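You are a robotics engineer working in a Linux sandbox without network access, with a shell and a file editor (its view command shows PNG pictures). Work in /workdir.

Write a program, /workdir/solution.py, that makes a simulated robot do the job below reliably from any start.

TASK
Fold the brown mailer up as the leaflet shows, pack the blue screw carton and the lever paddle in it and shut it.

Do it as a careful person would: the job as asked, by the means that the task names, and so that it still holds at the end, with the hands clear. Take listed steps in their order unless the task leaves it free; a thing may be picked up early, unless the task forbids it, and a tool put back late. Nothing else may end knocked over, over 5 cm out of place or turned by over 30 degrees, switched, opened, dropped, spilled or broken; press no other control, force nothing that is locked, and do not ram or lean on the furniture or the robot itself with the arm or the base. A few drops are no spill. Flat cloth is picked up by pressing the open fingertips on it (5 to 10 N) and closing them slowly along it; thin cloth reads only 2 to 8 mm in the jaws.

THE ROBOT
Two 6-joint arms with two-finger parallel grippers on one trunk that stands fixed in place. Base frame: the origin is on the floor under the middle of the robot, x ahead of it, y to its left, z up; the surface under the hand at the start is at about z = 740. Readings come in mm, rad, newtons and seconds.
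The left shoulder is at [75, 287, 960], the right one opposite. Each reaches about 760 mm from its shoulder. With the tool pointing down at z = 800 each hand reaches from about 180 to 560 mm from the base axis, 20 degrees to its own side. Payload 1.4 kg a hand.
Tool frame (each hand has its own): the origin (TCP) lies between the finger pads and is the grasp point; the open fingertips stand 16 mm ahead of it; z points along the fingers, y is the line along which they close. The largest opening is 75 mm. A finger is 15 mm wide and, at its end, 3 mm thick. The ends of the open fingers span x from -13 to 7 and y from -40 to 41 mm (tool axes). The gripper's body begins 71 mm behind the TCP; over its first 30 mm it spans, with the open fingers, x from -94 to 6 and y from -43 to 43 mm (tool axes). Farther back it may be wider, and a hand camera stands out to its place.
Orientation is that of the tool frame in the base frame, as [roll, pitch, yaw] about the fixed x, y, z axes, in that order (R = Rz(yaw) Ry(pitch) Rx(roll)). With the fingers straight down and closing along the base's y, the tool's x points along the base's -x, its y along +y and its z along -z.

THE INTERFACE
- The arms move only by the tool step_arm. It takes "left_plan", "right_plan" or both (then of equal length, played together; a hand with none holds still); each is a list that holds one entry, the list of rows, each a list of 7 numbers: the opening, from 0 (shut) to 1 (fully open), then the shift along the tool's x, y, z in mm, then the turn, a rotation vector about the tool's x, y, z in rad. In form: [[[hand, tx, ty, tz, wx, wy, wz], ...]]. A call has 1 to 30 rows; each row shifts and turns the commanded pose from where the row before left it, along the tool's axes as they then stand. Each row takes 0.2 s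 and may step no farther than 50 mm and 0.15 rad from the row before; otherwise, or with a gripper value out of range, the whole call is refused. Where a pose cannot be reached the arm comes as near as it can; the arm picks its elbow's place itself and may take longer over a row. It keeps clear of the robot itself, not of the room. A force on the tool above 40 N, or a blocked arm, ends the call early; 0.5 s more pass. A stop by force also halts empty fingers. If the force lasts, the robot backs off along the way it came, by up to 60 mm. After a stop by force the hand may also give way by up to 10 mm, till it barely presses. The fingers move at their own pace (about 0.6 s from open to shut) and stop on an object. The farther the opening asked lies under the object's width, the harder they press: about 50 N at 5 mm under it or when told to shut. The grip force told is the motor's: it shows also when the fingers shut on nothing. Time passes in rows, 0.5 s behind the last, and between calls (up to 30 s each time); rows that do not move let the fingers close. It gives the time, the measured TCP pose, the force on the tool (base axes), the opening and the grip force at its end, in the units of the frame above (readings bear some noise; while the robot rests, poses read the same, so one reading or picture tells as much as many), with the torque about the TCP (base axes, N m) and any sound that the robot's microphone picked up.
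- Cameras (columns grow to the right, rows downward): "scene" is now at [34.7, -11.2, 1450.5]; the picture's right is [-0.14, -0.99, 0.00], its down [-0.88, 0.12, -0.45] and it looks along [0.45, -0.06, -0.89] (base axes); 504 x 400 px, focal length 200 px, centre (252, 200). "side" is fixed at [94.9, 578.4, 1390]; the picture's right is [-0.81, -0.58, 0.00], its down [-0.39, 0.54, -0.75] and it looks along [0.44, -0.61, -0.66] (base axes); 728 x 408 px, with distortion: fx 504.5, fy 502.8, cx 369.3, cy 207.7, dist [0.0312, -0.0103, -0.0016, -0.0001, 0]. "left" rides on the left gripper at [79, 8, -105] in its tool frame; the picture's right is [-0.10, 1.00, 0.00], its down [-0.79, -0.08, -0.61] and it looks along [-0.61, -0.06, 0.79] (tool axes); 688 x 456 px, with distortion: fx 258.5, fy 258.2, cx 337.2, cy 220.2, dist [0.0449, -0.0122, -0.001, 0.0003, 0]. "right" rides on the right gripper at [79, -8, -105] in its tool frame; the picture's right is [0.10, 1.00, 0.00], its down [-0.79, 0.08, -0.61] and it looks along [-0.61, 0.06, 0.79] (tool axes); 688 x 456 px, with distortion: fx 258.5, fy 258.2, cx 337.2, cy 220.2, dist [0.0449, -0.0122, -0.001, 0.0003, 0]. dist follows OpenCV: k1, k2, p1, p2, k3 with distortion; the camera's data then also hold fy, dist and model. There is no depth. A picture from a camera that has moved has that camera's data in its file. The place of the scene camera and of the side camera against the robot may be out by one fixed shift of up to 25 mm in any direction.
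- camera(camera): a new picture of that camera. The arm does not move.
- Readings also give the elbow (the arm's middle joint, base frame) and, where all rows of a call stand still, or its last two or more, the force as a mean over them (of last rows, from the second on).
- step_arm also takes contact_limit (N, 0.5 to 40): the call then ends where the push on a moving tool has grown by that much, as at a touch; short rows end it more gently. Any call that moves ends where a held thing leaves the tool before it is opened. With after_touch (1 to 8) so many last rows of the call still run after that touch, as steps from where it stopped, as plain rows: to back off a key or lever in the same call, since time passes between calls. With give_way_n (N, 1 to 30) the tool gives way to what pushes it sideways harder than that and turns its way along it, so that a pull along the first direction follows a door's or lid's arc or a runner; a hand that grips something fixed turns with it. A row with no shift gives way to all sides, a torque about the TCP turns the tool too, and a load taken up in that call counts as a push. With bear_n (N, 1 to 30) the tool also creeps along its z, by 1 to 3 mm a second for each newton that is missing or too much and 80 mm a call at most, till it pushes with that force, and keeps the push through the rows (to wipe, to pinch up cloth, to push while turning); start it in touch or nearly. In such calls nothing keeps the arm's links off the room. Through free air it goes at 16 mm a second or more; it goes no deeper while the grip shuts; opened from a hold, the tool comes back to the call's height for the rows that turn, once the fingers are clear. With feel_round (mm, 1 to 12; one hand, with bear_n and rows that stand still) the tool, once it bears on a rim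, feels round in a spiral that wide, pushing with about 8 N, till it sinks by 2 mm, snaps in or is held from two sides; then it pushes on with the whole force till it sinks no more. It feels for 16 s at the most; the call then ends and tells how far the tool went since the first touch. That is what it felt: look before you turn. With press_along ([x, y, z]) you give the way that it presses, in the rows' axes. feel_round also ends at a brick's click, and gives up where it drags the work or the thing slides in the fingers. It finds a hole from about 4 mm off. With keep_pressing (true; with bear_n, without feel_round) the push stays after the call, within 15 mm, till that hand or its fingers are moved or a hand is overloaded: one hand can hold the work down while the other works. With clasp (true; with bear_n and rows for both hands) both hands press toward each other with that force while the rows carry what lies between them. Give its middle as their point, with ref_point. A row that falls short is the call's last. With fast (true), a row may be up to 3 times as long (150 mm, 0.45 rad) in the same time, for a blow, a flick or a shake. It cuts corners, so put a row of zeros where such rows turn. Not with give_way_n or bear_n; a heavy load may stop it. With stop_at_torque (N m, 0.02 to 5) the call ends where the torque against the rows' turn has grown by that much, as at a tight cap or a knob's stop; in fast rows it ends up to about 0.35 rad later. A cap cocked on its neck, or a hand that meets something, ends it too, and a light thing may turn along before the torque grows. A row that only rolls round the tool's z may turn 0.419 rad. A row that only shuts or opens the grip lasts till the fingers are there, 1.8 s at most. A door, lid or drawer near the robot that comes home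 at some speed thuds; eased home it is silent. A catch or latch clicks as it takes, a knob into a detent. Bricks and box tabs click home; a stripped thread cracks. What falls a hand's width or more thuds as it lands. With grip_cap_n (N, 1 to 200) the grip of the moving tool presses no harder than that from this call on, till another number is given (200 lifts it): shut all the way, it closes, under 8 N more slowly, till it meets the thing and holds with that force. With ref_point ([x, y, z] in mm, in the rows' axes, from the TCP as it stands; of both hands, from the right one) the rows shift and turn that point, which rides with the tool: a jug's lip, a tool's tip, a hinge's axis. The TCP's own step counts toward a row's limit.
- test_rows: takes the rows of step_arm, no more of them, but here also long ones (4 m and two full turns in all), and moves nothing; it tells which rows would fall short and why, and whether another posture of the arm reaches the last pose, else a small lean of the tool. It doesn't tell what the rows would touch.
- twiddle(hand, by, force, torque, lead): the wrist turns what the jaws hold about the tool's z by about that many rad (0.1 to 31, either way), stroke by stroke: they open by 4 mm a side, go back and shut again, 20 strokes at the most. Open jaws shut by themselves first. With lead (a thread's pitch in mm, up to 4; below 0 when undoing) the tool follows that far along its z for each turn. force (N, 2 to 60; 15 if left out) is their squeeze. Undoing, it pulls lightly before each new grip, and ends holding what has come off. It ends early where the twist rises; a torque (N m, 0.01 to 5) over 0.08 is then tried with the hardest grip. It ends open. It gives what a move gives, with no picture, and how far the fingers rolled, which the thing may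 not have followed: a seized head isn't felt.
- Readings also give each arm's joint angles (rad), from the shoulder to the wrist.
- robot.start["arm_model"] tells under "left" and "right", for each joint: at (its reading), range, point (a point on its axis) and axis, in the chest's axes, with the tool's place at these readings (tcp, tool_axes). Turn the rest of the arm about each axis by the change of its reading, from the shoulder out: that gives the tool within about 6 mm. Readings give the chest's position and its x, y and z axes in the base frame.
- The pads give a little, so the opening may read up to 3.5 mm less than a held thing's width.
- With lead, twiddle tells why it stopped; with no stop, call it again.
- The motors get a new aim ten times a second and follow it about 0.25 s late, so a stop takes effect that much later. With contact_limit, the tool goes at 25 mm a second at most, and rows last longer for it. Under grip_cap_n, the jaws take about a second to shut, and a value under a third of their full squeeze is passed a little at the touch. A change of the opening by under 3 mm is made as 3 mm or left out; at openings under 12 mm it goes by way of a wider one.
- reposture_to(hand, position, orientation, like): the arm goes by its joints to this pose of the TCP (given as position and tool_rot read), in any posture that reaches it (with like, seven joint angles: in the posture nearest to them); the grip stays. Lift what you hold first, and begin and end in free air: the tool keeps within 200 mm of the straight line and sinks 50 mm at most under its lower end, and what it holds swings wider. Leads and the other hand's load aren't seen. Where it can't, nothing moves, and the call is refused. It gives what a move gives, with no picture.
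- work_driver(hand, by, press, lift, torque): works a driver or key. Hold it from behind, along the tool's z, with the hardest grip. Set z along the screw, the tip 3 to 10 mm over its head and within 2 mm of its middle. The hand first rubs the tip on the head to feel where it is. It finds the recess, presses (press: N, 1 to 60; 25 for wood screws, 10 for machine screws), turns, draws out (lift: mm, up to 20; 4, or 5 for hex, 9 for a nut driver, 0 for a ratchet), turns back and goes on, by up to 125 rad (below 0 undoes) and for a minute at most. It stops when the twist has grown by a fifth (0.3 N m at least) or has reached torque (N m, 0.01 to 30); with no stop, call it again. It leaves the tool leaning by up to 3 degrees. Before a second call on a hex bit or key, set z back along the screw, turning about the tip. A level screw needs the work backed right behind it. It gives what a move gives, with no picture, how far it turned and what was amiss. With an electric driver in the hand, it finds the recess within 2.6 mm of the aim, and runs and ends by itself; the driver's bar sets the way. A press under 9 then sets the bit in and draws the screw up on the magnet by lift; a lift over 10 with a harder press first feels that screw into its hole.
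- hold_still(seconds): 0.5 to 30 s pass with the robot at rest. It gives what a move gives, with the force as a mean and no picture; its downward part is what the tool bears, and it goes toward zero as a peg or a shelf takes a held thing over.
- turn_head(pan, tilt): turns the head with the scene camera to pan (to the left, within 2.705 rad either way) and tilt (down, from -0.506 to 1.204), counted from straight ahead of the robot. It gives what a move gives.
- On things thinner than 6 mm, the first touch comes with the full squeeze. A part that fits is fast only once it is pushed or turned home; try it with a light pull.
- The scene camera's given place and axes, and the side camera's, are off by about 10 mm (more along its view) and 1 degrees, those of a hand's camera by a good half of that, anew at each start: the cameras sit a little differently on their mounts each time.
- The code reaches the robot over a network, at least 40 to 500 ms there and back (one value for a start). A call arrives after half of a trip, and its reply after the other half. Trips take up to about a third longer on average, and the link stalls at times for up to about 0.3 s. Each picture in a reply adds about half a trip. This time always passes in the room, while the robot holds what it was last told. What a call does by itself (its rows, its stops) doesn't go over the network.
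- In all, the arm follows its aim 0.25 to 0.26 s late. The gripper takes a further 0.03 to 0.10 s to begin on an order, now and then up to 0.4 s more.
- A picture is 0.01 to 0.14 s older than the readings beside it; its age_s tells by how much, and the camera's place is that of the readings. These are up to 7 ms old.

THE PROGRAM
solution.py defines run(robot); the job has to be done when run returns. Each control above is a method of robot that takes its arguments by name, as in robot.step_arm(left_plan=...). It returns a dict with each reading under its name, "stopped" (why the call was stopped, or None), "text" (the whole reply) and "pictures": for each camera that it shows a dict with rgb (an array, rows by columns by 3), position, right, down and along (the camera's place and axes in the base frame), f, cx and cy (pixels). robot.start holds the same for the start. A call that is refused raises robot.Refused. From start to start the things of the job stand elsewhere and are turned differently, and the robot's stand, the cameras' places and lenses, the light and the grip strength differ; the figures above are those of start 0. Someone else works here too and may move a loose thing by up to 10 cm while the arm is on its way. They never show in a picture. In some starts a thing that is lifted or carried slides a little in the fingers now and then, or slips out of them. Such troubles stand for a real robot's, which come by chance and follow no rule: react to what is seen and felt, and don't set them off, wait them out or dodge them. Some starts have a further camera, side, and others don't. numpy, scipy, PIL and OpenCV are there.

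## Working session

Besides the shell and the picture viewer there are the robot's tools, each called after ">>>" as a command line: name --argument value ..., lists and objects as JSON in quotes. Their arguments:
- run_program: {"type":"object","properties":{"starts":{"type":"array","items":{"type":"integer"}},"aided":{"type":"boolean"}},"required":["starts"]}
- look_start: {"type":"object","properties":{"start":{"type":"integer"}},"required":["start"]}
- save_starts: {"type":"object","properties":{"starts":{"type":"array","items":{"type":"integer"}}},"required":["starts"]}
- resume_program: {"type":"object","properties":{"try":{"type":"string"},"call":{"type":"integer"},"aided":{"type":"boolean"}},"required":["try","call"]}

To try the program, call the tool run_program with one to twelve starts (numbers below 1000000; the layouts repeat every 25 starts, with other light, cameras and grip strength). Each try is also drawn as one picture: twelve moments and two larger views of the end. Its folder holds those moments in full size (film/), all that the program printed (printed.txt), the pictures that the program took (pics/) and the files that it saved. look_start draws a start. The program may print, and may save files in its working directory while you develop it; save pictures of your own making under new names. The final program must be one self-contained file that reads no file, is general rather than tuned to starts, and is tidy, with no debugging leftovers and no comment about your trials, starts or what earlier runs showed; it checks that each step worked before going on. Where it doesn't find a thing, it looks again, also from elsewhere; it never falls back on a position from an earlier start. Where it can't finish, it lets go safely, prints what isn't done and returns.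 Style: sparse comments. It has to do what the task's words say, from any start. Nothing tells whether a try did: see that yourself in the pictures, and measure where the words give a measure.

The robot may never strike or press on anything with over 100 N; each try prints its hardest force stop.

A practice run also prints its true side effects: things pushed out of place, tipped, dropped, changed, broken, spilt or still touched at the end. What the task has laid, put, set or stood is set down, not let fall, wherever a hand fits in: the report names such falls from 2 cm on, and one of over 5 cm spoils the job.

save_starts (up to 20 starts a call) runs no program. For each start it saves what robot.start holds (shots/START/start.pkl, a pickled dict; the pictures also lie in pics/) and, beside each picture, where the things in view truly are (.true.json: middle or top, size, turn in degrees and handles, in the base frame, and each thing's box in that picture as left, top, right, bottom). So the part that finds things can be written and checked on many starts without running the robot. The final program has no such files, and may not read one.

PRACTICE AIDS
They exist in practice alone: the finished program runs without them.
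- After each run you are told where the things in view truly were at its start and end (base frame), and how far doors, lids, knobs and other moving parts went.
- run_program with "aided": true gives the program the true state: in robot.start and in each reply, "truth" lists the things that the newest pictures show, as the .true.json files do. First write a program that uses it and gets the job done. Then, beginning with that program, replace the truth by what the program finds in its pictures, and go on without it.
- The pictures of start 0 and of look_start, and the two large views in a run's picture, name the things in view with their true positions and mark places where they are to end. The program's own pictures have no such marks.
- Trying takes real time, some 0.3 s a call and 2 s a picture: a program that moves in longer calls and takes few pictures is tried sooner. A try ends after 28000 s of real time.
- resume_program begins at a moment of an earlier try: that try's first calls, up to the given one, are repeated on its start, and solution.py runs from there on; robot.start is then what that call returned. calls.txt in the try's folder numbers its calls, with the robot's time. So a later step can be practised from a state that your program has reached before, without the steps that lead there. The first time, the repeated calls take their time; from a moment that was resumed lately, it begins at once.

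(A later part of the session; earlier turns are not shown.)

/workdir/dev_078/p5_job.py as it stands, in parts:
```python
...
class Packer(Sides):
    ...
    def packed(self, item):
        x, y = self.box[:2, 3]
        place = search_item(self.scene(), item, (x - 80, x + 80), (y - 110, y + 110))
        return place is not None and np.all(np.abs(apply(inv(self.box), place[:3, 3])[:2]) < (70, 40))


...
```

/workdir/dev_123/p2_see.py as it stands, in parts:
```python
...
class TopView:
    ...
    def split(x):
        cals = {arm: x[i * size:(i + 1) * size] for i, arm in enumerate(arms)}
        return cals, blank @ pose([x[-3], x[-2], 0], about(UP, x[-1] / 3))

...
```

>>> run_program --starts '[116,117,118,119,120,121,122,123,124,125,126,127]' --aided false

```text
start 116: the program ran to its end; ended at 1018 s after 530 calls; force stops 0; side effects: none; picture: runs/124_start116/film.png
truly, at the start (base frame, mm): brown mailer middle [402.0, -59.0, 741.0], turned -64.0 degrees; blue screw carton middle [438.0, 294.0, 750.0], turned 100.0 degrees; brown mailer inside top [406.0, -57.0, 743.0], turned -64.0 degrees; lever paddle middle [338.0, -378.0, 748.0], turned 148.0 degrees; brown mailer left inner wall middle [315.0, 118.0, 741.0], turned to 0.0 degrees (shut 90.0, open 0.0); brown mailer left wall top middle [330.0, 86.0, 741.0], turned to 0.0 degrees (shut 90.0, open 0.0); brown mailer left outer wall middle [346.0, 54.0, 741.0], turned to -0.0 degrees (shut 90.0, open 0.0); brown mailer left front ear middle [273.0, 5.0, 741.0], turned to -0.0 degrees (shut 90.0, open 0.0); brown mailer left back ear middle [430.0, 83.0, 741.0], turned to 0.0 degrees (shut 90.0, open 0.0); brown mailer left lid wing middle [513.0, 115.0, 741.0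], turned to 0.0 degrees (shut 90.0, open 0.0); brown mailer front wall middle [323.0, -98.0, 741.0], turned to 0.0 degrees (shut 90.0, open 0.0); brown mailer back wall middle [482.0, -19.0, 741.0], turned to -0.0 degrees (shut 90.0, open 0.0); brown mailer lid middle [560.0, 20.0, 741.0], turned to -0.0 degrees (shut 90.0, open 0.0); brown mailer right outer wall middle [458.0, -172.0, 741.0], turned to -0.0 degrees (shut 90.0, open 0.0); brown mailer right front ear middle [375.0, -201.0, 741.0], turned to -0.0 degrees (shut 90.0, open 0.0); brown mailer right back ear middle [532.0, -123.0, 741.0], turned to 0.0 degrees (shut 90.0, open 0.0)
truly, at the end (base frame, mm): brown mailer middle [474.0, -2.0, 741.0], turned -84.0 degrees; blue screw carton middle [471.0, 31.0, 753.0], turned -174.0 degrees; brown mailer inside top [478.0, -2.0, 743.0], turned -84.0 degrees; lever paddle middle [486.0, -34.0, 751.0], turned -175.0 degrees; brown mailer left wall top middle [465.0, 88.0, 807.0], turned to 86.2 degrees (shut 90.0, open 0.0); brown mailer left front ear middle [433.0, 84.0, 773.0], turned to 89.5 degrees (shut 90.0, open 0.0)
truly, parts that move: brown mailer left inner wall turns from 90 (shut) to 0 (open) degrees: 0 at the start, -0.2 to 110.1 on the way, 93.2 at the end; brown mailer left wall top turns from 90 (shut) to 0 (open) degrees: 0 at the start, -0.5 to 98.6 on the way, 86.2 at the end; brown mailer left outer wall turns from 90 (shut) to 0 (open) degrees: -0 at the start, -0.1 to 90.6 on the way, 89.6 at the end; brown mailer left front ear turns from 90 (shut) to 0 (open) degrees: -0 at the start, -67.1 to 154.2 on the way, 89.5 at the end; brown mailer left back ear turns from 90 (shut) to 0 (open) degrees: 0 at the start, -27.9 to 169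 on the way, 89.5 at the end; brown mailer left lid wing turns from 90 (shut) to 0 (open) degrees: 0 at the start, -1.9 to 172 on the way, 103.2 at the end; brown mailer front wall turns from 90 (shut) to 0 (open) degrees: 0 at the start, -0.2 to 157.7 on the way, 89.3 at the end; brown mailer back wall turns from 90 (shut) to 0 (open) degrees: -0 at the start, -0 to 147 on the way, 90.9 at the end
The mailer is folded, packed and shut.

start 117: the program ran to its end; ended at 958 s after 517 calls; force stops 1, the hardest at 40 N; side effects: none; picture: runs/124_start117/film.png
truly, at the start (base frame, mm): brown mailer middle [357.0, -41.0, 741.0], turned -51.0 degrees; blue screw carton middle [348.0, 232.0, 750.0], turned 166.0 degrees; brown mailer inside top [360.0, -39.0, 743.0], turned -51.0 degrees; lever paddle middle [270.0, -320.0, 748.0], turned 40.0 degrees; brown mailer right front ear middle [361.0, -186.0, 741.0], turned to -0.0 degrees (shut 90.0, open 0.0); brown mailer left back ear middle [352.0, 103.0, 741.0], turned to 0.0 degrees (shut 90.0, open 0.0); brown mailer left outer wall middle [277.0, 57.0, 741.0], turned to -0.0 degrees (shut 90.0, open 0.0); brown mailer left wall top middle [254.0, 85.0, 741.0], turned to 0.0 degrees (shut 90.0, open 0.0); brown mailer left inner wall middle [232.0, 112.0, 741.0], turned to 0.0 degrees (shut 90.0, open 0.0); brown mailer front wall middle [288.0, -97.0, 741.0], turned to 0.0 degrees (shut 90.0, open 0.0); brown mailer left lid wing middle [427.0, 153.0, 741.0], turned to 0.0 degrees (shut 90.0, open 0.0); brown mailer right outer wall middle [436.0, -139.0, 741.0], turned to -0.0 degrees (shut 90.0, open 0.0); brown mailer back wall middle [426.0, 15.0, 741.0], turned to -0.0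 degrees (shut 90.0, open 0.0); brown mailer right wall top middle [459.0, -167.0, 741.0], turned to 0.0 degrees (shut 90.0, open 0.0); brown mailer left front ear middle [216.0, -7.0, 741.0], turned to -0.0 degrees (shut 90.0, open 0.0); brown mailer right inner wall middle [481.0, -194.0, 741.0], turned to 0.0 degrees (shut 90.0, open 0.0)
truly, at the end (base frame, mm): brown mailer middle [471.0, -25.0, 741.0], turned -87.0 degrees; blue screw carton middle [473.0, 5.0, 753.0], turned -179.0 degrees; brown mailer inside top [475.0, -25.0, 743.0], turned -87.0 degrees; brown mailer right front ear middle [445.0, -117.0, 773.0], turned to 89.5 degrees (shut 90.0, open 0.0); brown mailer right wall top middle [477.0, -115.0, 807.0], turned to 80.8 degrees (shut 90.0, open 0.0); brown mailer right outer wall middle [477.0, -118.0, 774.0], turned to 89.6 degrees (shut 90.0, open 0.0)
truly, parts that move: brown mailer right front ear turns from 90 (shut) to 0 (open) degrees: -0 at the start, -60.2 to 156.2 on the way, 89.5 at the end; brown mailer left back ear turns from 90 (shut) to 0 (open) degrees: 0 at the start, -27.9 to 172 on the way, 89.5 at the end; brown mailer left outer wall turns from 90 (shut) to 0 (open) degrees: -0 at the start, -0.9 to 90.5 on the way, 89.6 at the end; brown mailer left wall top turns from 90 (shut) to 0 (open) degrees: 0 at the start, -0.2 to 99.1 on the way, 87 at the end; brown mailer left inner wall turns from 90 (shut) to 0 (open) degrees: 0 at the start, -0.1 to 109.9 on the way, 92.3 at the end; brown mailer front wall turns from 90 (shut) to 0 (open) degrees: 0 at the start, 0 to 157.7 on the way, 89.3 at the end; brown mailer left lid wing turns from 90 (shut) to 0 (open) degrees: 0 at the start, -0.9 to 172 on the way, 103.2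 at the end; brown mailer right outer wall turns from 90 (shut) to 0 (open) degrees: -0 at the start, -0.1 to 90.4 on the way, 89.6 at the end
The mailer is folded, packed and shut.

start 118: the program ran to its end; ended at 1108 s after 520 calls; force stops 0; side effects: none; picture: runs/124_start118/film.png
truly, at the start (base frame, mm): brown mailer middle [464.0, 69.0, 741.0], turned -78.0 degrees; blue screw carton middle [563.0, 434.0, 750.0], turned 68.0 degrees; brown mailer inside top [468.0, 70.0, 743.0], turned -78.0 degrees; lever paddle middle [475.0, -303.0, 748.0], turned -13.0 degrees; brown mailer left inner wall middle [424.0, 262.0, 741.0], turned to 0.0 degrees (shut 90.0, open 0.0); brown mailer left wall top middle [431.0, 228.0, 741.0], turned to 0.0 degrees (shut 90.0, open 0.0); brown mailer left front ear middle [355.0, 164.0, 741.0], turned to -0.0 degrees (shut 90.0, open 0.0); brown mailer left outer wall middle [439.0, 193.0, 741.0], turned to -0.0 degrees (shut 90.0, open 0.0); brown mailer right inner wall middle [504.0, -124.0, 741.0], turned to 0.0 degrees (shut 90.0, open 0.0)
truly, at the end (base frame, mm): brown mailer middle [473.0, -14.0, 741.0], turned -85.0 degrees; blue screw carton middle [469.0, 21.0, 753.0], turned 6.0 degrees; brown mailer inside top [477.0, -14.0, 743.0], turned -85.0 degrees; brown mailer right front ear middle [450.0, -107.0, 773.0], turned to 89.5 degrees (shut 90.0, open 0.0); brown mailer right wall top middle [481.0, -104.0, 807.0], turned to 88.2 degrees (shut 90.0, open 0.0)
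truly, parts that move: brown mailer left inner wall turns from 90 (shut) to 0 (open) degrees: 0 at the start, -0.3 to 111.3 on the way, 90.1 at the end; brown mailer left wall top turns from 90 (shut) to 0 (open) degrees: 0 at the start, -0.3 to 98.9 on the way, 89.3 at the end; brown mailer left front ear turns from 90 (shut) to 0 (open) degrees: -0 at the start, -69.9 to 157.3 on the way, 89.5 at the end; brown mailer left outer wall turns from 90 (shut) to 0 (open) degrees: -0 at the start, -0.3 to 90.6 on the way, 89.6 at the end; brown mailer right inner wall turns from 90 (shut) to 0 (open) degrees: 0 at the start, 0 to 113.8 on the way, 91.2 at the end; brown mailer left back ear turns from 90 (shut) to 0 (open) degrees: 0 at the start, -48.4 to 172 on the way, 89.5 at the end; brown mailer front wall turns from 90 (shut) to 0 (open) degrees: 0 at the start, 0 to 158.6 on the way, 89.3 at the end; brown mailer back wall turns from 90 (shut) to 0 (open) degrees: -0 at the start, -0 to 152.5 on the way, 90.9 at the end
The mailer is folded, packed and shut.

start 119: the program ran to its end; ended at 1070 s after 594 calls; force stops 2, the hardest at 40 N; side effects: none; picture: runs/124_start119/film.png
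truly, at the start (base frame, mm): brown mailer middle [338.0, -75.0, 741.0], turned -67.0 degrees; blue screw carton middle [257.0, 211.0, 750.0], turned -113.0 degrees; brown mailer inside top [342.0, -73.0, 743.0], turned -67.0 degrees; lever paddle middle [513.0, -335.0, 748.0], turned -167.0 degrees; brown mailer left outer wall middle [288.0, 41.0, 741.0], turned to -0.0 degrees (shut 90.0, open 0.0); brown mailer left wall top middle [274.0, 74.0, 741.0], turned to 0.0 degrees (shut 90.0, open 0.0); brown mailer left inner wall middle [260.0, 106.0, 741.0], turned to 0.0 degrees (shut 90.0, open 0.0); brown mailer left front ear middle [212.0, -4.0, 741.0], turned to -0.0 degrees (shut 90.0, open 0.0); brown mailer left back ear middle [373.0, 66.0, 741.0], turned to 0.0 degrees (shut 90.0, open 0.0); brown mailer front wall middle [257.0, -110.0, 741.0], turned to 0.0 degrees (shut 90.0, open 0.0); brown mailer back wall middle [420.0, -39.0, 741.0], turned to -0.0 degrees (shut 90.0, open 0.0); brown mailer left lid wing middle [458.0, 93.0, 741.0], turned to 0.0 degrees (shut 90.0, open 0.0); brown mailer lid middle [500.0, -4.0, 741.0], turned to -0.0 degrees (shut 90.0, open 0.0); brown mailer right front ear middle [304.0, -215.0, 741.0], turned to -0.0 degrees (shut 90.0, open 0.0); brown mailer right outer wall middle [388.0, -190.0, 741.0], turned to -0.0 degrees (shut 90.0, open 0.0); brown mailer right back ear middle [464.0, -145.0, 741.0], turned to 0.0 degrees (shut 90.0, open 0.0)
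truly, at the end (base frame, mm): brown mailer middle [475.0, -2.0, 741.0], turned -85.0 degrees; blue screw carton middle [473.0, 33.0, 753.0], turned 6.0 degrees; brown mailer inside top [479.0, -2.0, 743.0], turned -85.0 degrees; lever paddle middle [485.0, -39.0, 751.0], turned -174.0 degrees; brown mailer right front ear middle [452.0, -95.0, 773.0], turned to 89.5 degrees (shut 90.0, open 0.0); brown mailer right wall top middle [484.0, -92.0, 807.0], turned to 82.0 degrees (shut 90.0, open 0.0); brown mailer left wall top middle [467.0, 88.0, 807.0], turned to 88.9 degrees (shut 90.0, open 0.0); brown mailer left front ear middle [435.0, 85.0, 773.0], turned to 89.5 degrees (shut 90.0, open 0.0)
truly, parts that move: brown mailer left outer wall turns from 90 (shut) to 0 (open) degrees: -0 at the start, -0.2 to 90.7 on the way, 89.6 at the end; brown mailer left wall top turns from 90 (shut) to 0 (open) degrees: 0 at the start, -1.4 to 89.3 on the way, 88.9 at the end; brown mailer left inner wall turns from 90 (shut) to 0 (open) degrees: 0 at the start, -0.5 to 109.2 on the way, 90.4 at the end; brown mailer left front ear turns from 90 (shut) to 0 (open) degrees: -0 at the start, -68 to 147.6 on the way, 89.5 at the end; brown mailer left back ear turns from 90 (shut) to 0 (open) degrees: 0 at the start, -27.9 to 166.7 on the way, 89.5 at the end; brown mailer front wall turns from 90 (shut) to 0 (open) degrees: 0 at the start, 0 to 158 on the way, 89.3 at the end; brown mailer back wall turns from 90 (shut) to 0 (open) degrees: -0 at the start, -0 to 147 on the way, 90.9 at the end; brown mailer left lid wing turns from 90 (shut) to 0 (open) degrees: 0 at the start, -1.2 to 172 on the way, 103.2 at the end
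The mailer is folded, packed and shut.

start 120: the program ran to its end; ended at 949 s after 547 calls; force stops 2, the hardest at 41 N; side effects: none; picture: runs/124_start120/film.png
truly, at the start (base frame, mm): brown mailer middle [371.0, 19.0, 741.0], turned -121.0 degrees; blue screw carton middle [306.0, 284.0, 750.0], turned -162.0 degrees; brown mailer inside top [374.0, 17.0, 743.0], turned -121.0 degrees; lever paddle middle [279.0, -282.0, 748.0], turned 33.0 degrees; brown mailer right outer wall middle [306.0, -89.0, 741.0], turned to -0.0 degrees (shut 90.0, open 0.0); brown mailer right wall top middle [287.0, -120.0, 741.0], turned to 0.0 degrees (shut 90.0, open 0.0); brown mailer front wall middle [295.0, 65.0, 741.0], turned to 0.0 degrees (shut 90.0, open 0.0); brown mailer left front ear middle [355.0, 162.0, 741.0], turned to -0.0 degrees (shut 90.0, open 0.0); brown mailer right back ear middle [386.0, -125.0, 741.0], turned to 0.0 degrees (shut 90.0, open 0.0); brown mailer right inner wall middle [269.0, -150.0, 741.0], turned to 0.0 degrees (shut 90.0, open 0.0); brown mailer right front ear middle [236.0, -34.0, 741.0], turned to -0.0 degrees (shut 90.0, open 0.0); brown mailer left outer wall middle [436.0, 127.0, 741.0], turned to -0.0 degrees (shut 90.0, open 0.0); brown mailer back wall middle [447.0, -27.0, 741.0], turned to -0.0 degrees (shut 90.0, open 0.0); brown mailer left wall top middle [455.0, 157.0, 741.0], turned to 0.0 degrees (shut 90.0, open 0.0); brown mailer right lid wing middle [467.0, -163.0, 741.0], turned to 0.0 degrees (shut 90.0, open 0.0); brown mailer left inner wall middle [473.0, 187.0, 741.0], turned to 0.0 degrees (shut 90.0, open 0.0)
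truly, at the end (base frame, mm): brown mailer middle [479.0, -18.0, 741.0], turned -88.0 degrees; blue screw carton middle [481.0, 12.0, 753.0], turned -178.0 degrees; brown mailer inside top [483.0, -17.0, 743.0], turned -88.0 degrees; lever paddle middle [486.0, -52.0, 751.0], turned 2.0 degrees; brown mailer right front ear middle [451.0, -109.0, 773.0], turned to 89.5 degrees (shut 90.0, open 0.0); brown mailer right wall top middle [483.0, -108.0, 807.0], turned to 83.3 degrees (shut 90.0, open 0.0); brown mailer right outer wall middle [483.0, -111.0, 774.0], turned to 89.6 degrees (shut 90.0, open 0.0)
truly, parts that move: brown mailer right outer wall turns from 90 (shut) to 0 (open) degrees: -0 at the start, -0.1 to 90.4 on the way, 89.6 at the end; brown mailer right wall top turns from 90 (shut) to 0 (open) degrees: 0 at the start, 0 to 84.5 on the way, 83.3 at the end; brown mailer front wall turns from 90 (shut) to 0 (open) degrees: 0 at the start, 0 to 158.4 on the way, 89.3 at the end; brown mailer left front ear turns from 90 (shut) to 0 (open) degrees: -0 at the start, -62.5 to 154 on the way, 89.5 at the end; brown mailer right back ear turns from 90 (shut) to 0 (open) degrees: 0 at the start, -29.2 to 164.2 on the way, 89.5 at the end; brown mailer right inner wall turns from 90 (shut) to 0 (open) degrees: 0 at the start, 0 to 109.8 on the way, 96 at the end; brown mailer right front ear turns from 90 (shut) to 0 (open) degrees: -0 at the start, -69.3 to 155.4 on the way, 89.5 at the end; brown mailer left outer wall turns from 90 (shut) to 0 (open) degrees: -0 at the start, -0.2 to 90.5 on the way, 89.6 at the end
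The mailer is folded, packed and shut.

start 121: the program ran to its end; ended at 916 s after 503 calls; force stops 2, the hardest at 40 N; side effects: none; picture: runs/124_start121/film.png
truly, at the start (base frame, mm): brown mailer middle [474.0, -111.0, 741.0], turned -98.0 degrees; blue screw carton middle [452.0, 204.0, 750.0], turned -177.0 degrees; brown mailer inside top [478.0, -112.0, 743.0], turned -98.0 degrees; lever paddle middle [512.0, -486.0, 748.0], turned -46.0 degrees; brown mailer right inner wall middle [446.0, -306.0, 741.0], turned to 0.0 degrees (shut 90.0, open 0.0); brown mailer right wall top middle [451.0, -272.0, 741.0], turned to 0.0 degrees (shut 90.0, open 0.0); brown mailer right front ear middle [371.0, -212.0, 741.0], turned to -0.0 degrees (shut 90.0, open 0.0); brown mailer right outer wall middle [456.0, -236.0, 741.0], turned to -0.0 degrees (shut 90.0, open 0.0); brown mailer left inner wall middle [503.0, 84.0, 741.0], turned to 0.0 degrees (shut 90.0, open 0.0)
truly, at the end (base frame, mm): brown mailer middle [483.0, -22.0, 741.0], turned -86.0 degrees; blue screw carton middle [481.0, 11.0, 753.0], turned -177.0 degrees; brown mailer inside top [487.0, -21.0, 743.0], turned -86.0 degrees; lever paddle middle [489.0, -57.0, 751.0], turned 4.0 degrees; brown mailer right front ear middle [457.0, -114.0, 773.0], turned to 89.5 degrees (shut 90.0, open 0.0); brown mailer right wall top middle [489.0, -112.0, 807.0], turned to 88.6 degrees (shut 90.0, open 0.0); brown mailer right outer wall middle [489.0, -115.0, 774.0], turned to 89.6 degrees (shut 90.0, open 0.0); brown mailer right inner wall middle [489.0, -108.0, 775.0], turned to 90.8 degrees (shut 90.0, open 0.0)
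truly, parts that move: brown mailer right inner wall turns from 90 (shut) to 0 (open) degrees: 0 at the start, 0 to 113.8 on the way, 90.8 at the end; brown mailer right wall top turns from 90 (shut) to 0 (open) degrees: 0 at the start, -1.6 to 90.4 on the way, 88.6 at the end; brown mailer right front ear turns from 90 (shut) to 0 (open) degrees: -0 at the start, -68.1 to 153.4 on the way, 89.5 at the end; brown mailer right outer wall turns from 90 (shut) to 0 (open) degrees: -0 at the start, -0.4 to 90.4 on the way, 89.6 at the end; brown mailer left inner wall turns from 90 (shut) to 0 (open) degrees: 0 at the start, -0.1 to 116.5 on the way, 93.4 at the end; brown mailer right back ear turns from 90 (shut) to 0 (open) degrees: 0 at the start, -27.5 to 166.8 on the way, 89.5 at the end; brown mailer front wall turns from 90 (shut) to 0 (open) degrees: 0 at the start, 0 to 158 on the way, 89.3 at the end; brown mailer left front ear turns from 90 (shut) to 0 (open) degrees: -0 at the start, -62.1 to 155 on the way, 89.5 at the end
The mailer is folded, packed and shut.

start 122: the program ran to its end; ended at 999 s after 573 calls; force stops 0; side effects: none; picture: runs/124_start122/film.png
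truly, at the start (base frame, mm): brown mailer middle [512.0, -150.0, 741.0], turned 151.0 degrees; blue screw carton middle [454.0, 175.0, 750.0], turned -38.0 degrees; brown mailer inside top [510.0, -153.0, 743.0], turned 151.0 degrees; lever paddle middle [456.0, -500.0, 748.0], turned 20.0 degrees; brown mailer right inner wall middle [340.0, -53.0, 741.0], turned to 0.0 degrees (shut 90.0, open 0.0); brown mailer right wall top middle [371.0, -70.0, 741.0], turned to 0.0 degrees (shut 90.0, open 0.0); brown mailer right outer wall middle [402.0, -88.0, 741.0], turned to -0.0 degrees (shut 90.0, open 0.0); brown mailer right front ear middle [455.0, -17.0, 741.0], turned to -0.0 degrees (shut 90.0, open 0.0); brown mailer right back ear middle [369.0, -169.0, 741.0], turned to 0.0 degrees (shut 90.0, open 0.0); brown mailer tuck flap middle [384.0, -376.0, 741.0], turned to -0.0 degrees (shut 90.0, open 0.0); brown mailer right lid wing middle [333.0, -251.0, 741.0], turned to 0.0 degrees (shut 90.0, open 0.0); brown mailer front wall middle [556.0, -72.0, 741.0], turned to 0.0 degrees (shut 90.0, open 0.0); brown mailer back wall middle [468.0, -227.0, 741.0], turned to -0.0 degrees (shut 90.0, open 0.0); brown mailer lid middle [425.0, -303.0, 741.0], turned to -0.0 degrees (shut 90.0, open 0.0); brown mailer left lid wing middle [518.0, -356.0, 741.0], turned to 0.0 degrees (shut 90.0, open 0.0)
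truly, at the end (base frame, mm): brown mailer middle [467.0, 5.0, 741.0], turned -82.0 degrees; blue screw carton middle [453.0, 38.0, 753.0], turned 10.0 degrees; brown mailer inside top [470.0, 5.0, 743.0], turned -82.0 degrees; lever paddle middle [479.0, -33.0, 751.0], turned 6.0 degrees; brown mailer left wall top middle [453.0, 94.0, 807.0], turned to 89.2 degrees (shut 90.0, open 0.0); brown mailer left front ear middle [422.0, 89.0, 773.0], turned to 89.5 degrees (shut 90.0, open 0.0); brown mailer left outer wall middle [453.0, 97.0, 774.0], turned to 89.6 degrees (shut 90.0, open 0.0); brown mailer right front ear middle [448.0, -89.0, 773.0], turned to 89.5 degrees (shut 90.0, open 0.0); brown mailer right wall top middle [480.0, -84.0, 807.0], turned to 82.2 degrees (shut 90.0, open 0.0)
truly, parts that move: brown mailer right inner wall turns from 90 (shut) to 0 (open) degrees: 0 at the start, -0.1 to 111.1 on the way, 97.1 at the end; brown mailer right wall top turns from 90 (shut) to 0 (open) degrees: 0 at the start, -0.3 to 84.3 on the way, 82.2 at the end; brown mailer right outer wall turns from 90 (shut) to 0 (open) degrees: -0 at the start, -0.5 to 90.4 on the way, 89.6 at the end; brown mailer right front ear turns from 90 (shut) to 0 (open) degrees: -0 at the start, -77.1 to 154.8 on the way, 89.5 at the end; brown mailer right back ear turns from 90 (shut) to 0 (open) degrees: 0 at the start, -27.9 to 163.4 on the way, 89.5 at the end; brown mailer tuck flap turns from 90 (shut) to 0 (open) degrees: -0 at the start, -0 to 125.2 on the way, 88.1 at the end; brown mailer right lid wing turns from 90 (shut) to 0 (open) degrees: 0 at the start, -0.2 to 172 on the way, 103.1 at the end; brown mailer front wall turns from 90 (shut) to 0 (open) degrees: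 0 at the start, 0 to 160.9 on the way, 89.3 at the end
The mailer is folded, packed and shut.

start 123: the program ran to its end; ended at 990 s after 479 calls; force stops 0; side effects: none; picture: runs/124_start123/film.png
truly, at the start (base frame, mm): brown mailer middle [434.0, 96.0, 741.0], turned -130.0 degrees; blue screw carton middle [424.0, 425.0, 750.0], turned -148.0 degrees; brown mailer inside top [437.0, 93.0, 743.0], turned -130.0 degrees; lever paddle middle [398.0, -224.0, 748.0], turned -114.0 degrees; brown mailer right inner wall middle [307.0, -55.0, 741.0], turned to 0.0 degrees (shut 90.0, open 0.0); brown mailer right wall top middle [330.0, -28.0, 741.0], turned to -0.0 degrees (shut 90.0, open 0.0); brown mailer right outer wall middle [353.0, -1.0, 741.0], turned to -0.0 degrees (shut 90.0, open 0.0); brown mailer right front ear middle [293.0, 64.0, 741.0], turned to -0.0 degrees (shut 90.0, open 0.0); brown mailer right back ear middle [427.0, -48.0, 741.0], turned to 0.0 degrees (shut 90.0, open 0.0); brown mailer left front ear middle [440.0, 240.0, 741.0], turned to -0.0 degrees (shut 90.0, open 0.0); brown mailer front wall middle [365.0, 153.0, 741.0], turned to 0.0 degrees (shut 90.0, open 0.0); brown mailer right lid wing middle [501.0, -99.0, 741.0], turned to 0.0 degrees (shut 90.0, open 0.0); brown mailer back wall middle [502.0, 39.0, 741.0], turned to -0.0 degrees (shut 90.0, open 0.0); brown mailer left outer wall middle [514.0, 193.0, 741.0], turned to -0.0 degrees (shut 90.0, open 0.0); brown mailer left wall top middle [537.0, 220.0, 741.0], turned to 0.0 degrees (shut 90.0, open 0.0); brown mailer left inner wall middle [560.0, 247.0, 741.0], turned to 0.0 degrees (shut 90.0, open 0.0)
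truly, at the end (base frame, mm): brown mailer middle [464.0, -27.0, 741.0], turned -85.0 degrees; blue screw carton middle [468.0, 7.0, 753.0], turned -176.0 degrees; brown mailer inside top [468.0, -27.0, 743.0], turned -85.0 degrees; lever paddle middle [476.0, -63.0, 751.0], turned -178.0 degrees; brown mailer right front ear middle [440.0, -120.0, 773.0], turned to 89.5 degrees (shut 90.0, open 0.0); brown mailer right wall top middle [472.0, -117.0, 807.0], turned to 88.6 degrees (shut 90.0, open 0.0); brown mailer right outer wall middle [472.0, -121.0, 774.0], turned to 89.6 degrees (shut 90.0, open 0.0); brown mailer right inner wall middle [471.0, -113.0, 775.0], turned to 90.8 degrees (shut 90.0, open 0.0)
truly, parts that move: brown mailer right inner wall turns from 90 (shut) to 0 (open) degrees: 0 at the start, 0 to 114.3 on the way, 90.8 at the end; brown mailer right wall top turns from 90 (shut) to 0 (open) degrees: -0 at the start, -0.4 to 90 on the way, 88.6 at the end; brown mailer right outer wall turns from 90 (shut) to 0 (open) degrees: -0 at the start, -0.4 to 90.4 on the way, 89.6 at the end; brown mailer right front ear turns from 90 (shut) to 0 (open) degrees: -0 at the start, -72.3 to 155.8 on the way, 89.5 at the end; brown mailer right back ear turns from 90 (shut) to 0 (open) degrees: 0 at the start, -31.7 to 162.1 on the way, 89.5 at the end; brown mailer left front ear turns from 90 (shut) to 0 (open) degrees: -0 at the start, -72.3 to 154.6 on the way, 89.5 at the end; brown mailer front wall turns from 90 (shut) to 0 (open) degrees: 0 at the start, 0 to 159.7 on the way, 89.3 at the end; brown mailer right lid wing turns from 90 (shut) to 0 (open) degrees: 0 at the start, -0.2 to 172 on the way, 103.1 at the end
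The mailer is folded, packed and shut.

start 124: the program ran to its end; ended at 935 s after 549 calls; force stops 0; side effects: none; picture: runs/124_start124/film.png
truly, at the start (base frame, mm): brown mailer middle [446.0, -204.0, 741.0], turned -36.0 degrees; blue screw carton middle [433.0, 177.0, 750.0], turned -47.0 degrees; brown mailer inside top [449.0, -200.0, 743.0], turned -36.0 degrees; lever paddle middle [390.0, -438.0, 748.0], turned -60.0 degrees; brown mailer left inner wall middle [287.0, -88.0, 741.0], turned to 0.0 degrees (shut 90.0, open 0.0); brown mailer left wall top middle [315.0, -109.0, 741.0], turned to 0.0 degrees (shut 90.0, open 0.0); brown mailer left back ear middle [404.0, -65.0, 741.0], turned to 0.0 degrees (shut 90.0, open 0.0); brown mailer left outer wall middle [344.0, -130.0, 741.0], turned to -0.0 degrees (shut 90.0, open 0.0); brown mailer left lid wing middle [464.0, 2.0, 741.0], turned to 0.0 degrees (shut 90.0, open 0.0); brown mailer left front ear middle [302.0, -207.0, 741.0], turned to -0.0 degrees (shut 90.0, open 0.0); brown mailer back wall middle [499.0, -131.0, 741.0], turned to -0.0 degrees (shut 90.0, open 0.0); brown mailer lid middle [550.0, -61.0, 741.0], turned to -0.0 degrees (shut 90.0, open 0.0); brown mailer tuck flap middle [599.0, 7.0, 741.0], turned to -0.0 degrees (shut 90.0, open 0.0); brown mailer front wall middle [394.0, -276.0, 741.0], turned to 0.0 degrees (shut 90.0, open 0.0); brown mailer right front ear middle [488.0, -342.0, 741.0], turned to -0.0 degrees (shut 90.0, open 0.0); brown mailer right lid wing middle [636.0, -123.0, 741.0], turned to 0.0 degrees (shut 90.0, open 0.0)
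truly, at the end (base frame, mm): brown mailer middle [467.0, -13.0, 741.0], turned -84.0 degrees; blue screw carton middle [463.0, 21.0, 753.0], turned 6.0 degrees; brown mailer inside top [471.0, -13.0, 743.0], turned -84.0 degrees; lever paddle middle [481.0, -51.0, 751.0], turned 3.0 degrees; brown mailer left wall top middle [458.0, 77.0, 807.0], turned to 87.3 degrees (shut 90.0, open 0.0); brown mailer left front ear middle [427.0, 73.0, 773.0], turned to 89.5 degrees (shut 90.0, open 0.0); brown mailer right front ear middle [445.0, -106.0, 773.0], turned to 89.5 degrees (shut 90.0, open 0.0); brown mailer right wall top middle [476.0, -103.0, 807.0], turned to 85.1 degrees (shut 90.0, open 0.0)
truly, parts that move: brown mailer left inner wall turns from 90 (shut) to 0 (open) degrees: 0 at the start, -0.6 to 105.1 on the way, 92 at the end; brown mailer left wall top turns from 90 (shut) to 0 (open) degrees: 0 at the start, -1.8 to 99.3 on the way, 87.3 at the end; brown mailer left back ear turns from 90 (shut) to 0 (open) degrees: 0 at the start, -29.6 to 172 on the way, 89.5 at the end; brown mailer left outer wall turns from 90 (shut) to 0 (open) degrees: -0 at the start, -0.1 to 90.5 on the way, 89.6 at the end; brown mailer left lid wing turns from 90 (shut) to 0 (open) degrees: 0 at the start, -1.6 to 172 on the way, 103.2 at the end; brown mailer left front ear turns from 90 (shut) to 0 (open) degrees: -0 at the start, -70.4 to 153.5 on the way, 89.5 at the end; brown mailer back wall turns from 90 (shut) to 0 (open) degrees: -0 at the start, -0 to 147.5 on the way, 90.9 at the end; brown mailer lid turns from 90 (shut) to 0 (open) degrees: -0 at the start, -44.1 to 91.5 on the way, 91.5 at the end
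The mailer is folded, packed and shut.

start 125: the program ran to its end; ended at 981 s after 494 calls; force stops 0; side effects: none; picture: runs/124_start125/film.png
truly, at the start (base frame, mm): brown mailer middle [409.0, -14.0, 741.0], turned -60.0 degrees; blue screw carton middle [405.0, 286.0, 750.0], turned 154.0 degrees; brown mailer inside top [412.0, -12.0, 743.0], turned -60.0 degrees; lever paddle middle [397.0, -335.0, 748.0], turned -112.0 degrees; brown mailer left wall top middle [329.0, 126.0, 741.0], turned to 0.0 degrees (shut 90.0, open 0.0); brown mailer left inner wall middle [311.0, 157.0, 741.0], turned to 0.0 degrees (shut 90.0, open 0.0); brown mailer left outer wall middle [346.0, 95.0, 741.0], turned to -0.0 degrees (shut 90.0, open 0.0); brown mailer left front ear middle [276.0, 42.0, 741.0], turned to -0.0 degrees (shut 90.0, open 0.0); brown mailer left back ear middle [428.0, 129.0, 741.0], turned to 0.0 degrees (shut 90.0, open 0.0); brown mailer front wall middle [332.0, -58.0, 741.0], turned to 0.0 degrees (shut 90.0, open 0.0); brown mailer right front ear middle [390.0, -157.0, 741.0], turned to -0.0 degrees (shut 90.0, open 0.0); brown mailer right outer wall middle [471.0, -124.0, 741.0], turned to -0.0 degrees (shut 90.0, open 0.0); brown mailer left lid wing middle [510.0, 165.0, 741.0], turned to 0.0 degrees (shut 90.0, open 0.0); brown mailer back wall middle [486.0, 30.0, 741.0], turned to -0.0 degrees (shut 90.0, open 0.0); brown mailer right wall top middle [489.0, -155.0, 741.0], turned to 0.0 degrees (shut 90.0, open 0.0); brown mailer right inner wall middle [506.0, -185.0, 741.0], turned to 0.0 degrees (shut 90.0, open 0.0)
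truly, at the end (base frame, mm): brown mailer middle [487.0, -4.0, 741.0], turned -85.0 degrees; blue screw carton middle [481.0, 28.0, 753.0], turned -178.0 degrees; brown mailer inside top [491.0, -3.0, 743.0], turned -85.0 degrees; lever paddle middle [491.0, -41.0, 751.0], turned -176.0 degrees; brown mailer right wall top middle [495.0, -94.0, 807.0], turned to 88.3 degrees (shut 90.0, open 0.0); brown mailer left wall top middle [479.0, 86.0, 807.0], turned to 87.6 degrees (shut 90.0, open 0.0)
truly, parts that move: brown mailer left wall top turns from 90 (shut) to 0 (open) degrees: 0 at the start, -0.3 to 96 on the way, 87.6 at the end; brown mailer left inner wall turns from 90 (shut) to 0 (open) degrees: 0 at the start, -0.2 to 110.8 on the way, 91.7 at the end; brown mailer left outer wall turns from 90 (shut) to 0 (open) degrees: -0 at the start, -0.1 to 90.6 on the way, 89.6 at the end; brown mailer left front ear turns from 90 (shut) to 0 (open) degrees: -0 at the start, -68.5 to 156.1 on the way, 89.5 at the end; brown mailer left back ear turns from 90 (shut) to 0 (open) degrees: 0 at the start, -29 to 166.3 on the way, 89.5 at the end; brown mailer front wall turns from 90 (shut) to 0 (open) degrees: 0 at the start, -0.1 to 158.1 on the way, 89.3 at the end; brown mailer right front ear turns from 90 (shut) to 0 (open) degrees: -0 at the start, -62.3 to 157.3 on the way, 89.5 at the end; brown mailer right outer wall turns from 90 (shut) to 0 (open) degrees: -0 at the start, -0.1 to 90.4 on the way, 89.6 at the end
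The mailer is folded, packed and shut.

start 126: the program ran to its end; ended at 928 s after 475 calls; force stops 0; side effects: none; picture: runs/124_start126/film.png
truly, at the start (base frame, mm): brown mailer middle [423.0, -30.0, 741.0], turned -71.0 degrees; blue screw carton middle [521.0, 348.0, 750.0], turned 57.0 degrees; brown mailer inside top [427.0, -29.0, 743.0], turned -71.0 degrees; lever paddle middle [348.0, -388.0, 748.0], turned -155.0 degrees; brown mailer right front ear middle [379.0, -168.0, 741.0], turned to -0.0 degrees (shut 90.0, open 0.0); brown mailer front wall middle [340.0, -60.0, 741.0], turned to 0.0 degrees (shut 90.0, open 0.0); brown mailer right outer wall middle [465.0, -149.0, 741.0], turned to -0.0 degrees (shut 90.0, open 0.0); brown mailer right wall top middle [477.0, -183.0, 741.0], turned to 0.0 degrees (shut 90.0, open 0.0); brown mailer left front ear middle [303.0, 49.0, 741.0], turned to -0.0 degrees (shut 90.0, open 0.0); brown mailer right inner wall middle [489.0, -216.0, 741.0], turned to 0.0 degrees (shut 90.0, open 0.0); brown mailer left outer wall middle [382.0, 89.0, 741.0], turned to -0.0 degrees (shut 90.0, open 0.0); brown mailer right back ear middle [544.0, -110.0, 741.0], turned to 0.0 degrees (shut 90.0, open 0.0); brown mailer back wall middle [508.0, -1.0, 741.0], turned to -0.0 degrees (shut 90.0, open 0.0); brown mailer left wall top middle [370.0, 123.0, 741.0], turned to 0.0 degrees (shut 90.0, open 0.0); brown mailer left back ear middle [468.0, 107.0, 741.0], turned to 0.0 degrees (shut 90.0, open 0.0); brown mailer left inner wall middle [358.0, 156.0, 741.0], turned to 0.0 degrees (shut 90.0, open 0.0)
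truly, at the end (base frame, mm): brown mailer middle [463.0, -26.0, 741.0], turned -89.0 degrees; blue screw carton middle [472.0, 6.0, 753.0], turned 2.0 degrees; brown mailer inside top [467.0, -26.0, 743.0], turned -89.0 degrees; lever paddle middle [463.0, -62.0, 751.0], turned 178.0 degrees; brown mailer right wall top middle [464.0, -116.0, 807.0], turned to 85.5 degrees (shut 90.0, open 0.0); brown mailer right front ear middle [433.0, -117.0, 773.0], turned to 89.5 degrees (shut 90.0, open 0.0); brown mailer right outer wall middle [465.0, -120.0, 774.0], turned to 89.6 degrees (shut 90.0, open 0.0)
truly, parts that move: brown mailer right front ear turns from 90 (shut) to 0 (open) degrees: -0 at the start, -63.5 to 156.2 on the way, 89.5 at the end; brown mailer front wall turns from 90 (shut) to 0 (open) degrees: 0 at the start, 0 to 158.3 on the way, 89.3 at the end; brown mailer right outer wall turns from 90 (shut) to 0 (open) degrees: -0 at the start, -0.1 to 90.4 on the way, 89.6 at the end; brown mailer right wall top turns from 90 (shut) to 0 (open) degrees: 0 at the start, -0.1 to 86.9 on the way, 85.5 at the end; brown mailer left front ear turns from 90 (shut) to 0 (open) degrees: -0 at the start, -68.6 to 155.2 on the way, 89.5 at the end; brown mailer right inner wall turns from 90 (shut) to 0 (open) degrees: 0 at the start, 0 to 113 on the way, 93.8 at the end; brown mailer left outer wall turns from 90 (shut) to 0 (open) degrees: -0 at the start, -0.2 to 90.5 on the way, 89.6 at the end; brown mailer right back ear turns from 90 (shut) to 0 (open) degrees: 0 at the start, -38 to 159.1 on the way, 89.5 at the end
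The mailer is folded, packed and shut.

start 127: the program ran to its end; ended at 916 s after 458 calls; force stops 0; side effects: none; picture: runs/124_start127/film.png
truly, at the start (base frame, mm): brown mailer middle [396.0, -123.0, 741.0], turned -104.0 degrees; blue screw carton middle [472.0, 226.0, 750.0], turned 32.0 degrees; brown mailer inside top [400.0, -124.0, 743.0], turned -104.0 degrees; lever paddle middle [532.0, -405.0, 748.0], turned -69.0 degrees; brown mailer right inner wall middle [348.0, -314.0, 741.0], turned to 0.0 degrees (shut 90.0, open 0.0); brown mailer right wall top middle [356.0, -280.0, 741.0], turned to 0.0 degrees (shut 90.0, open 0.0); brown mailer right outer wall middle [365.0, -245.0, 741.0], turned to -0.0 degrees (shut 90.0, open 0.0); brown mailer right front ear middle [283.0, -213.0, 741.0], turned to -0.0 degrees (shut 90.0, open 0.0); brown mailer right back ear middle [453.0, -256.0, 741.0], turned to 0.0 degrees (shut 90.0, open 0.0); brown mailer left inner wall middle [444.0, 68.0, 741.0], turned to 0.0 degrees (shut 90.0, open 0.0)
truly, at the end (base frame, mm): brown mailer middle [484.0, -15.0, 741.0], turned -89.0 degrees; blue screw carton middle [484.0, 21.0, 753.0], turned -1.0 degrees; brown mailer inside top [488.0, -15.0, 743.0], turned -89.0 degrees; lever paddle middle [484.0, -53.0, 751.0], turned -1.0 degrees; brown mailer right wall top middle [486.0, -105.0, 807.0], turned to 85.5 degrees (shut 90.0, open 0.0); brown mailer right front ear middle [454.0, -105.0, 773.0], turned to 89.5 degrees (shut 90.0, open 0.0)
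truly, parts that move: brown mailer right inner wall turns from 90 (shut) to 0 (open) degrees: 0 at the start, 0 to 110.8 on the way, 93.9 at the end; brown mailer right wall top turns from 90 (shut) to 0 (open) degrees: 0 at the start, 0 to 86.9 on the way, 85.5 at the end; brown mailer right outer wall turns from 90 (shut) to 0 (open) degrees: -0 at the start, -0.1 to 90.4 on the way, 89.6 at the end; brown mailer right front ear turns from 90 (shut) to 0 (open) degrees: -0 at the start, -68.7 to 152 on the way, 89.5 at the end; brown mailer right back ear turns from 90 (shut) to 0 (open) degrees: 0 at the start, -27.9 to 162.5 on the way, 89.5 at the end; brown mailer left inner wall turns from 90 (shut) to 0 (open) degrees: 0 at the start, 0 to 103.6 on the way, 89.7 at the end; brown mailer right lid wing turns from 90 (shut) to 0 (open) degrees: 0 at the start, -1.5 to 172 on the way, 103.2 at the end; brown mailer front wall turns from 90 (shut) to 0 (open) degrees: 0 at the start, 0 to 158.2 on the way, 89.3 at the end
The mailer is folded, packed and shut.
```

```bash
cd /workdir; python ends.py 124; ls runs/124_start117/pics | tail -22 | tr '\n' ' '; cat ends.py
```

```text
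503_scene.json 503_scene.png 511_scene.json 511_scene.png 516_scene.json 516_scene.png 518_scene.json 518_scene.png 520_scene.json 520_scene.png 522_scene.json 522_scene.png 524_scene.json 524_scene.png 530_scene.json 530_scene.png 532_scene.json 532_scene.png 554_scene.json 554_scene.png 555_right.json 555_right.png """ends.py RUN : the last close-up of each try of a run"""
import sys,glob,cv2,numpy as np
ims=[]
for d in sorted(glob.glob(f'/workdir/runs/{sys.argv[1]}_*')):
    f=sorted(glob.glob(d+'/pics/*_right.png'))[-1]; im=cv2.imread(f)[10:250,170:510]
    im=(255*(im/255.)**0.7).astype(np.uint8); cv2.putText(im,d.split('start')[-1],(5,22),0,0.8,(0,255,255),2); ims.append(im)
ims+=[ims[0]*0]*(-len(ims)%4)
cv2.imwrite('/workdir/v/ends.jpg',np.vstack([np.hstack(ims[i:i+4]) for i in range(0,len(ims),4)]))
```

View /workdir/v/ends.jpg

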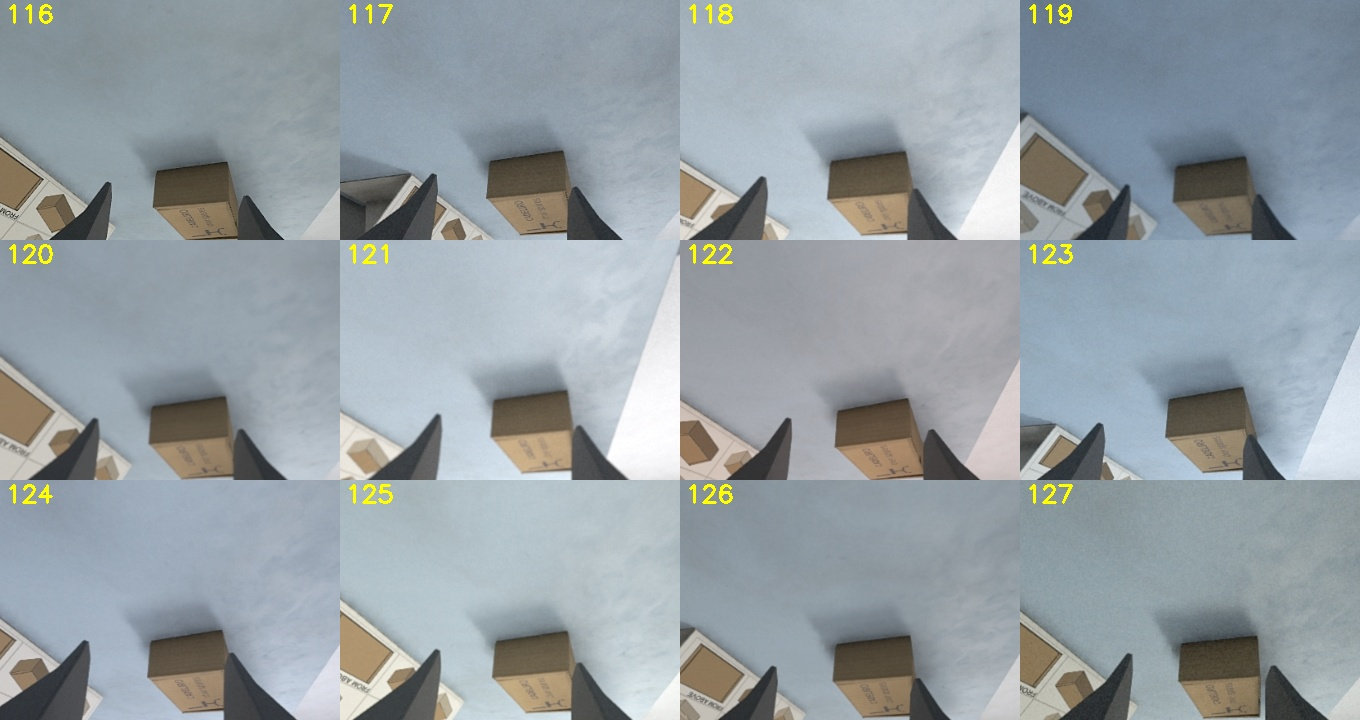

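```bash
cd /workdir; cat > packed.py <<'E'
"""packed.py RUN : the head's view of the open mailer after packing, for each try of a run"""
import sys,glob,cv2,numpy as np
ims=[]
for d in sorted(glob.glob(f'/workdir/runs/{sys.argv[1]}_*')):
    fs=sorted(glob.glob(d+'/pics/*_scene.png'))
    f=fs[-int(sys.argv[2])]; im=cv2.imread(f)[150:250,185:320]; im=cv2.resize(im,None,fx=2.6,fy=2.6,interpolation=cv2.INTER_CUBIC)
    im=(255*(im/255.)**0.7).astype(np.uint8); cv2.putText(im,d.split('start')[-1]+' '+f.split('/')[-1][:3],(5,22),0,0.7,(0,255,255),2); ims.append(im)
ims+=[ims[0]*0]*(-len(ims)%4)
cv2.imwrite('/workdir/v/packed.jpg',np.vstack([np.hstack(ims[i:i+4]) for i in range(0,len(ims),4)]))
E
ls runs/124_start117/pics | grep scene.png | tail -18 | tr '\n' ' '; python packed.py 124 16
```

```text
466_scene.png 467_scene.png 475_scene.png 490_scene.png 495_scene.png 497_scene.png 499_scene.png 501_scene.png 503_scene.png 511_scene.png 516_scene.png 518_scene.png 520_scene.png 522_scene.png 524_scene.png 530_scene.png 532_scene.png 554_scene.png 
```

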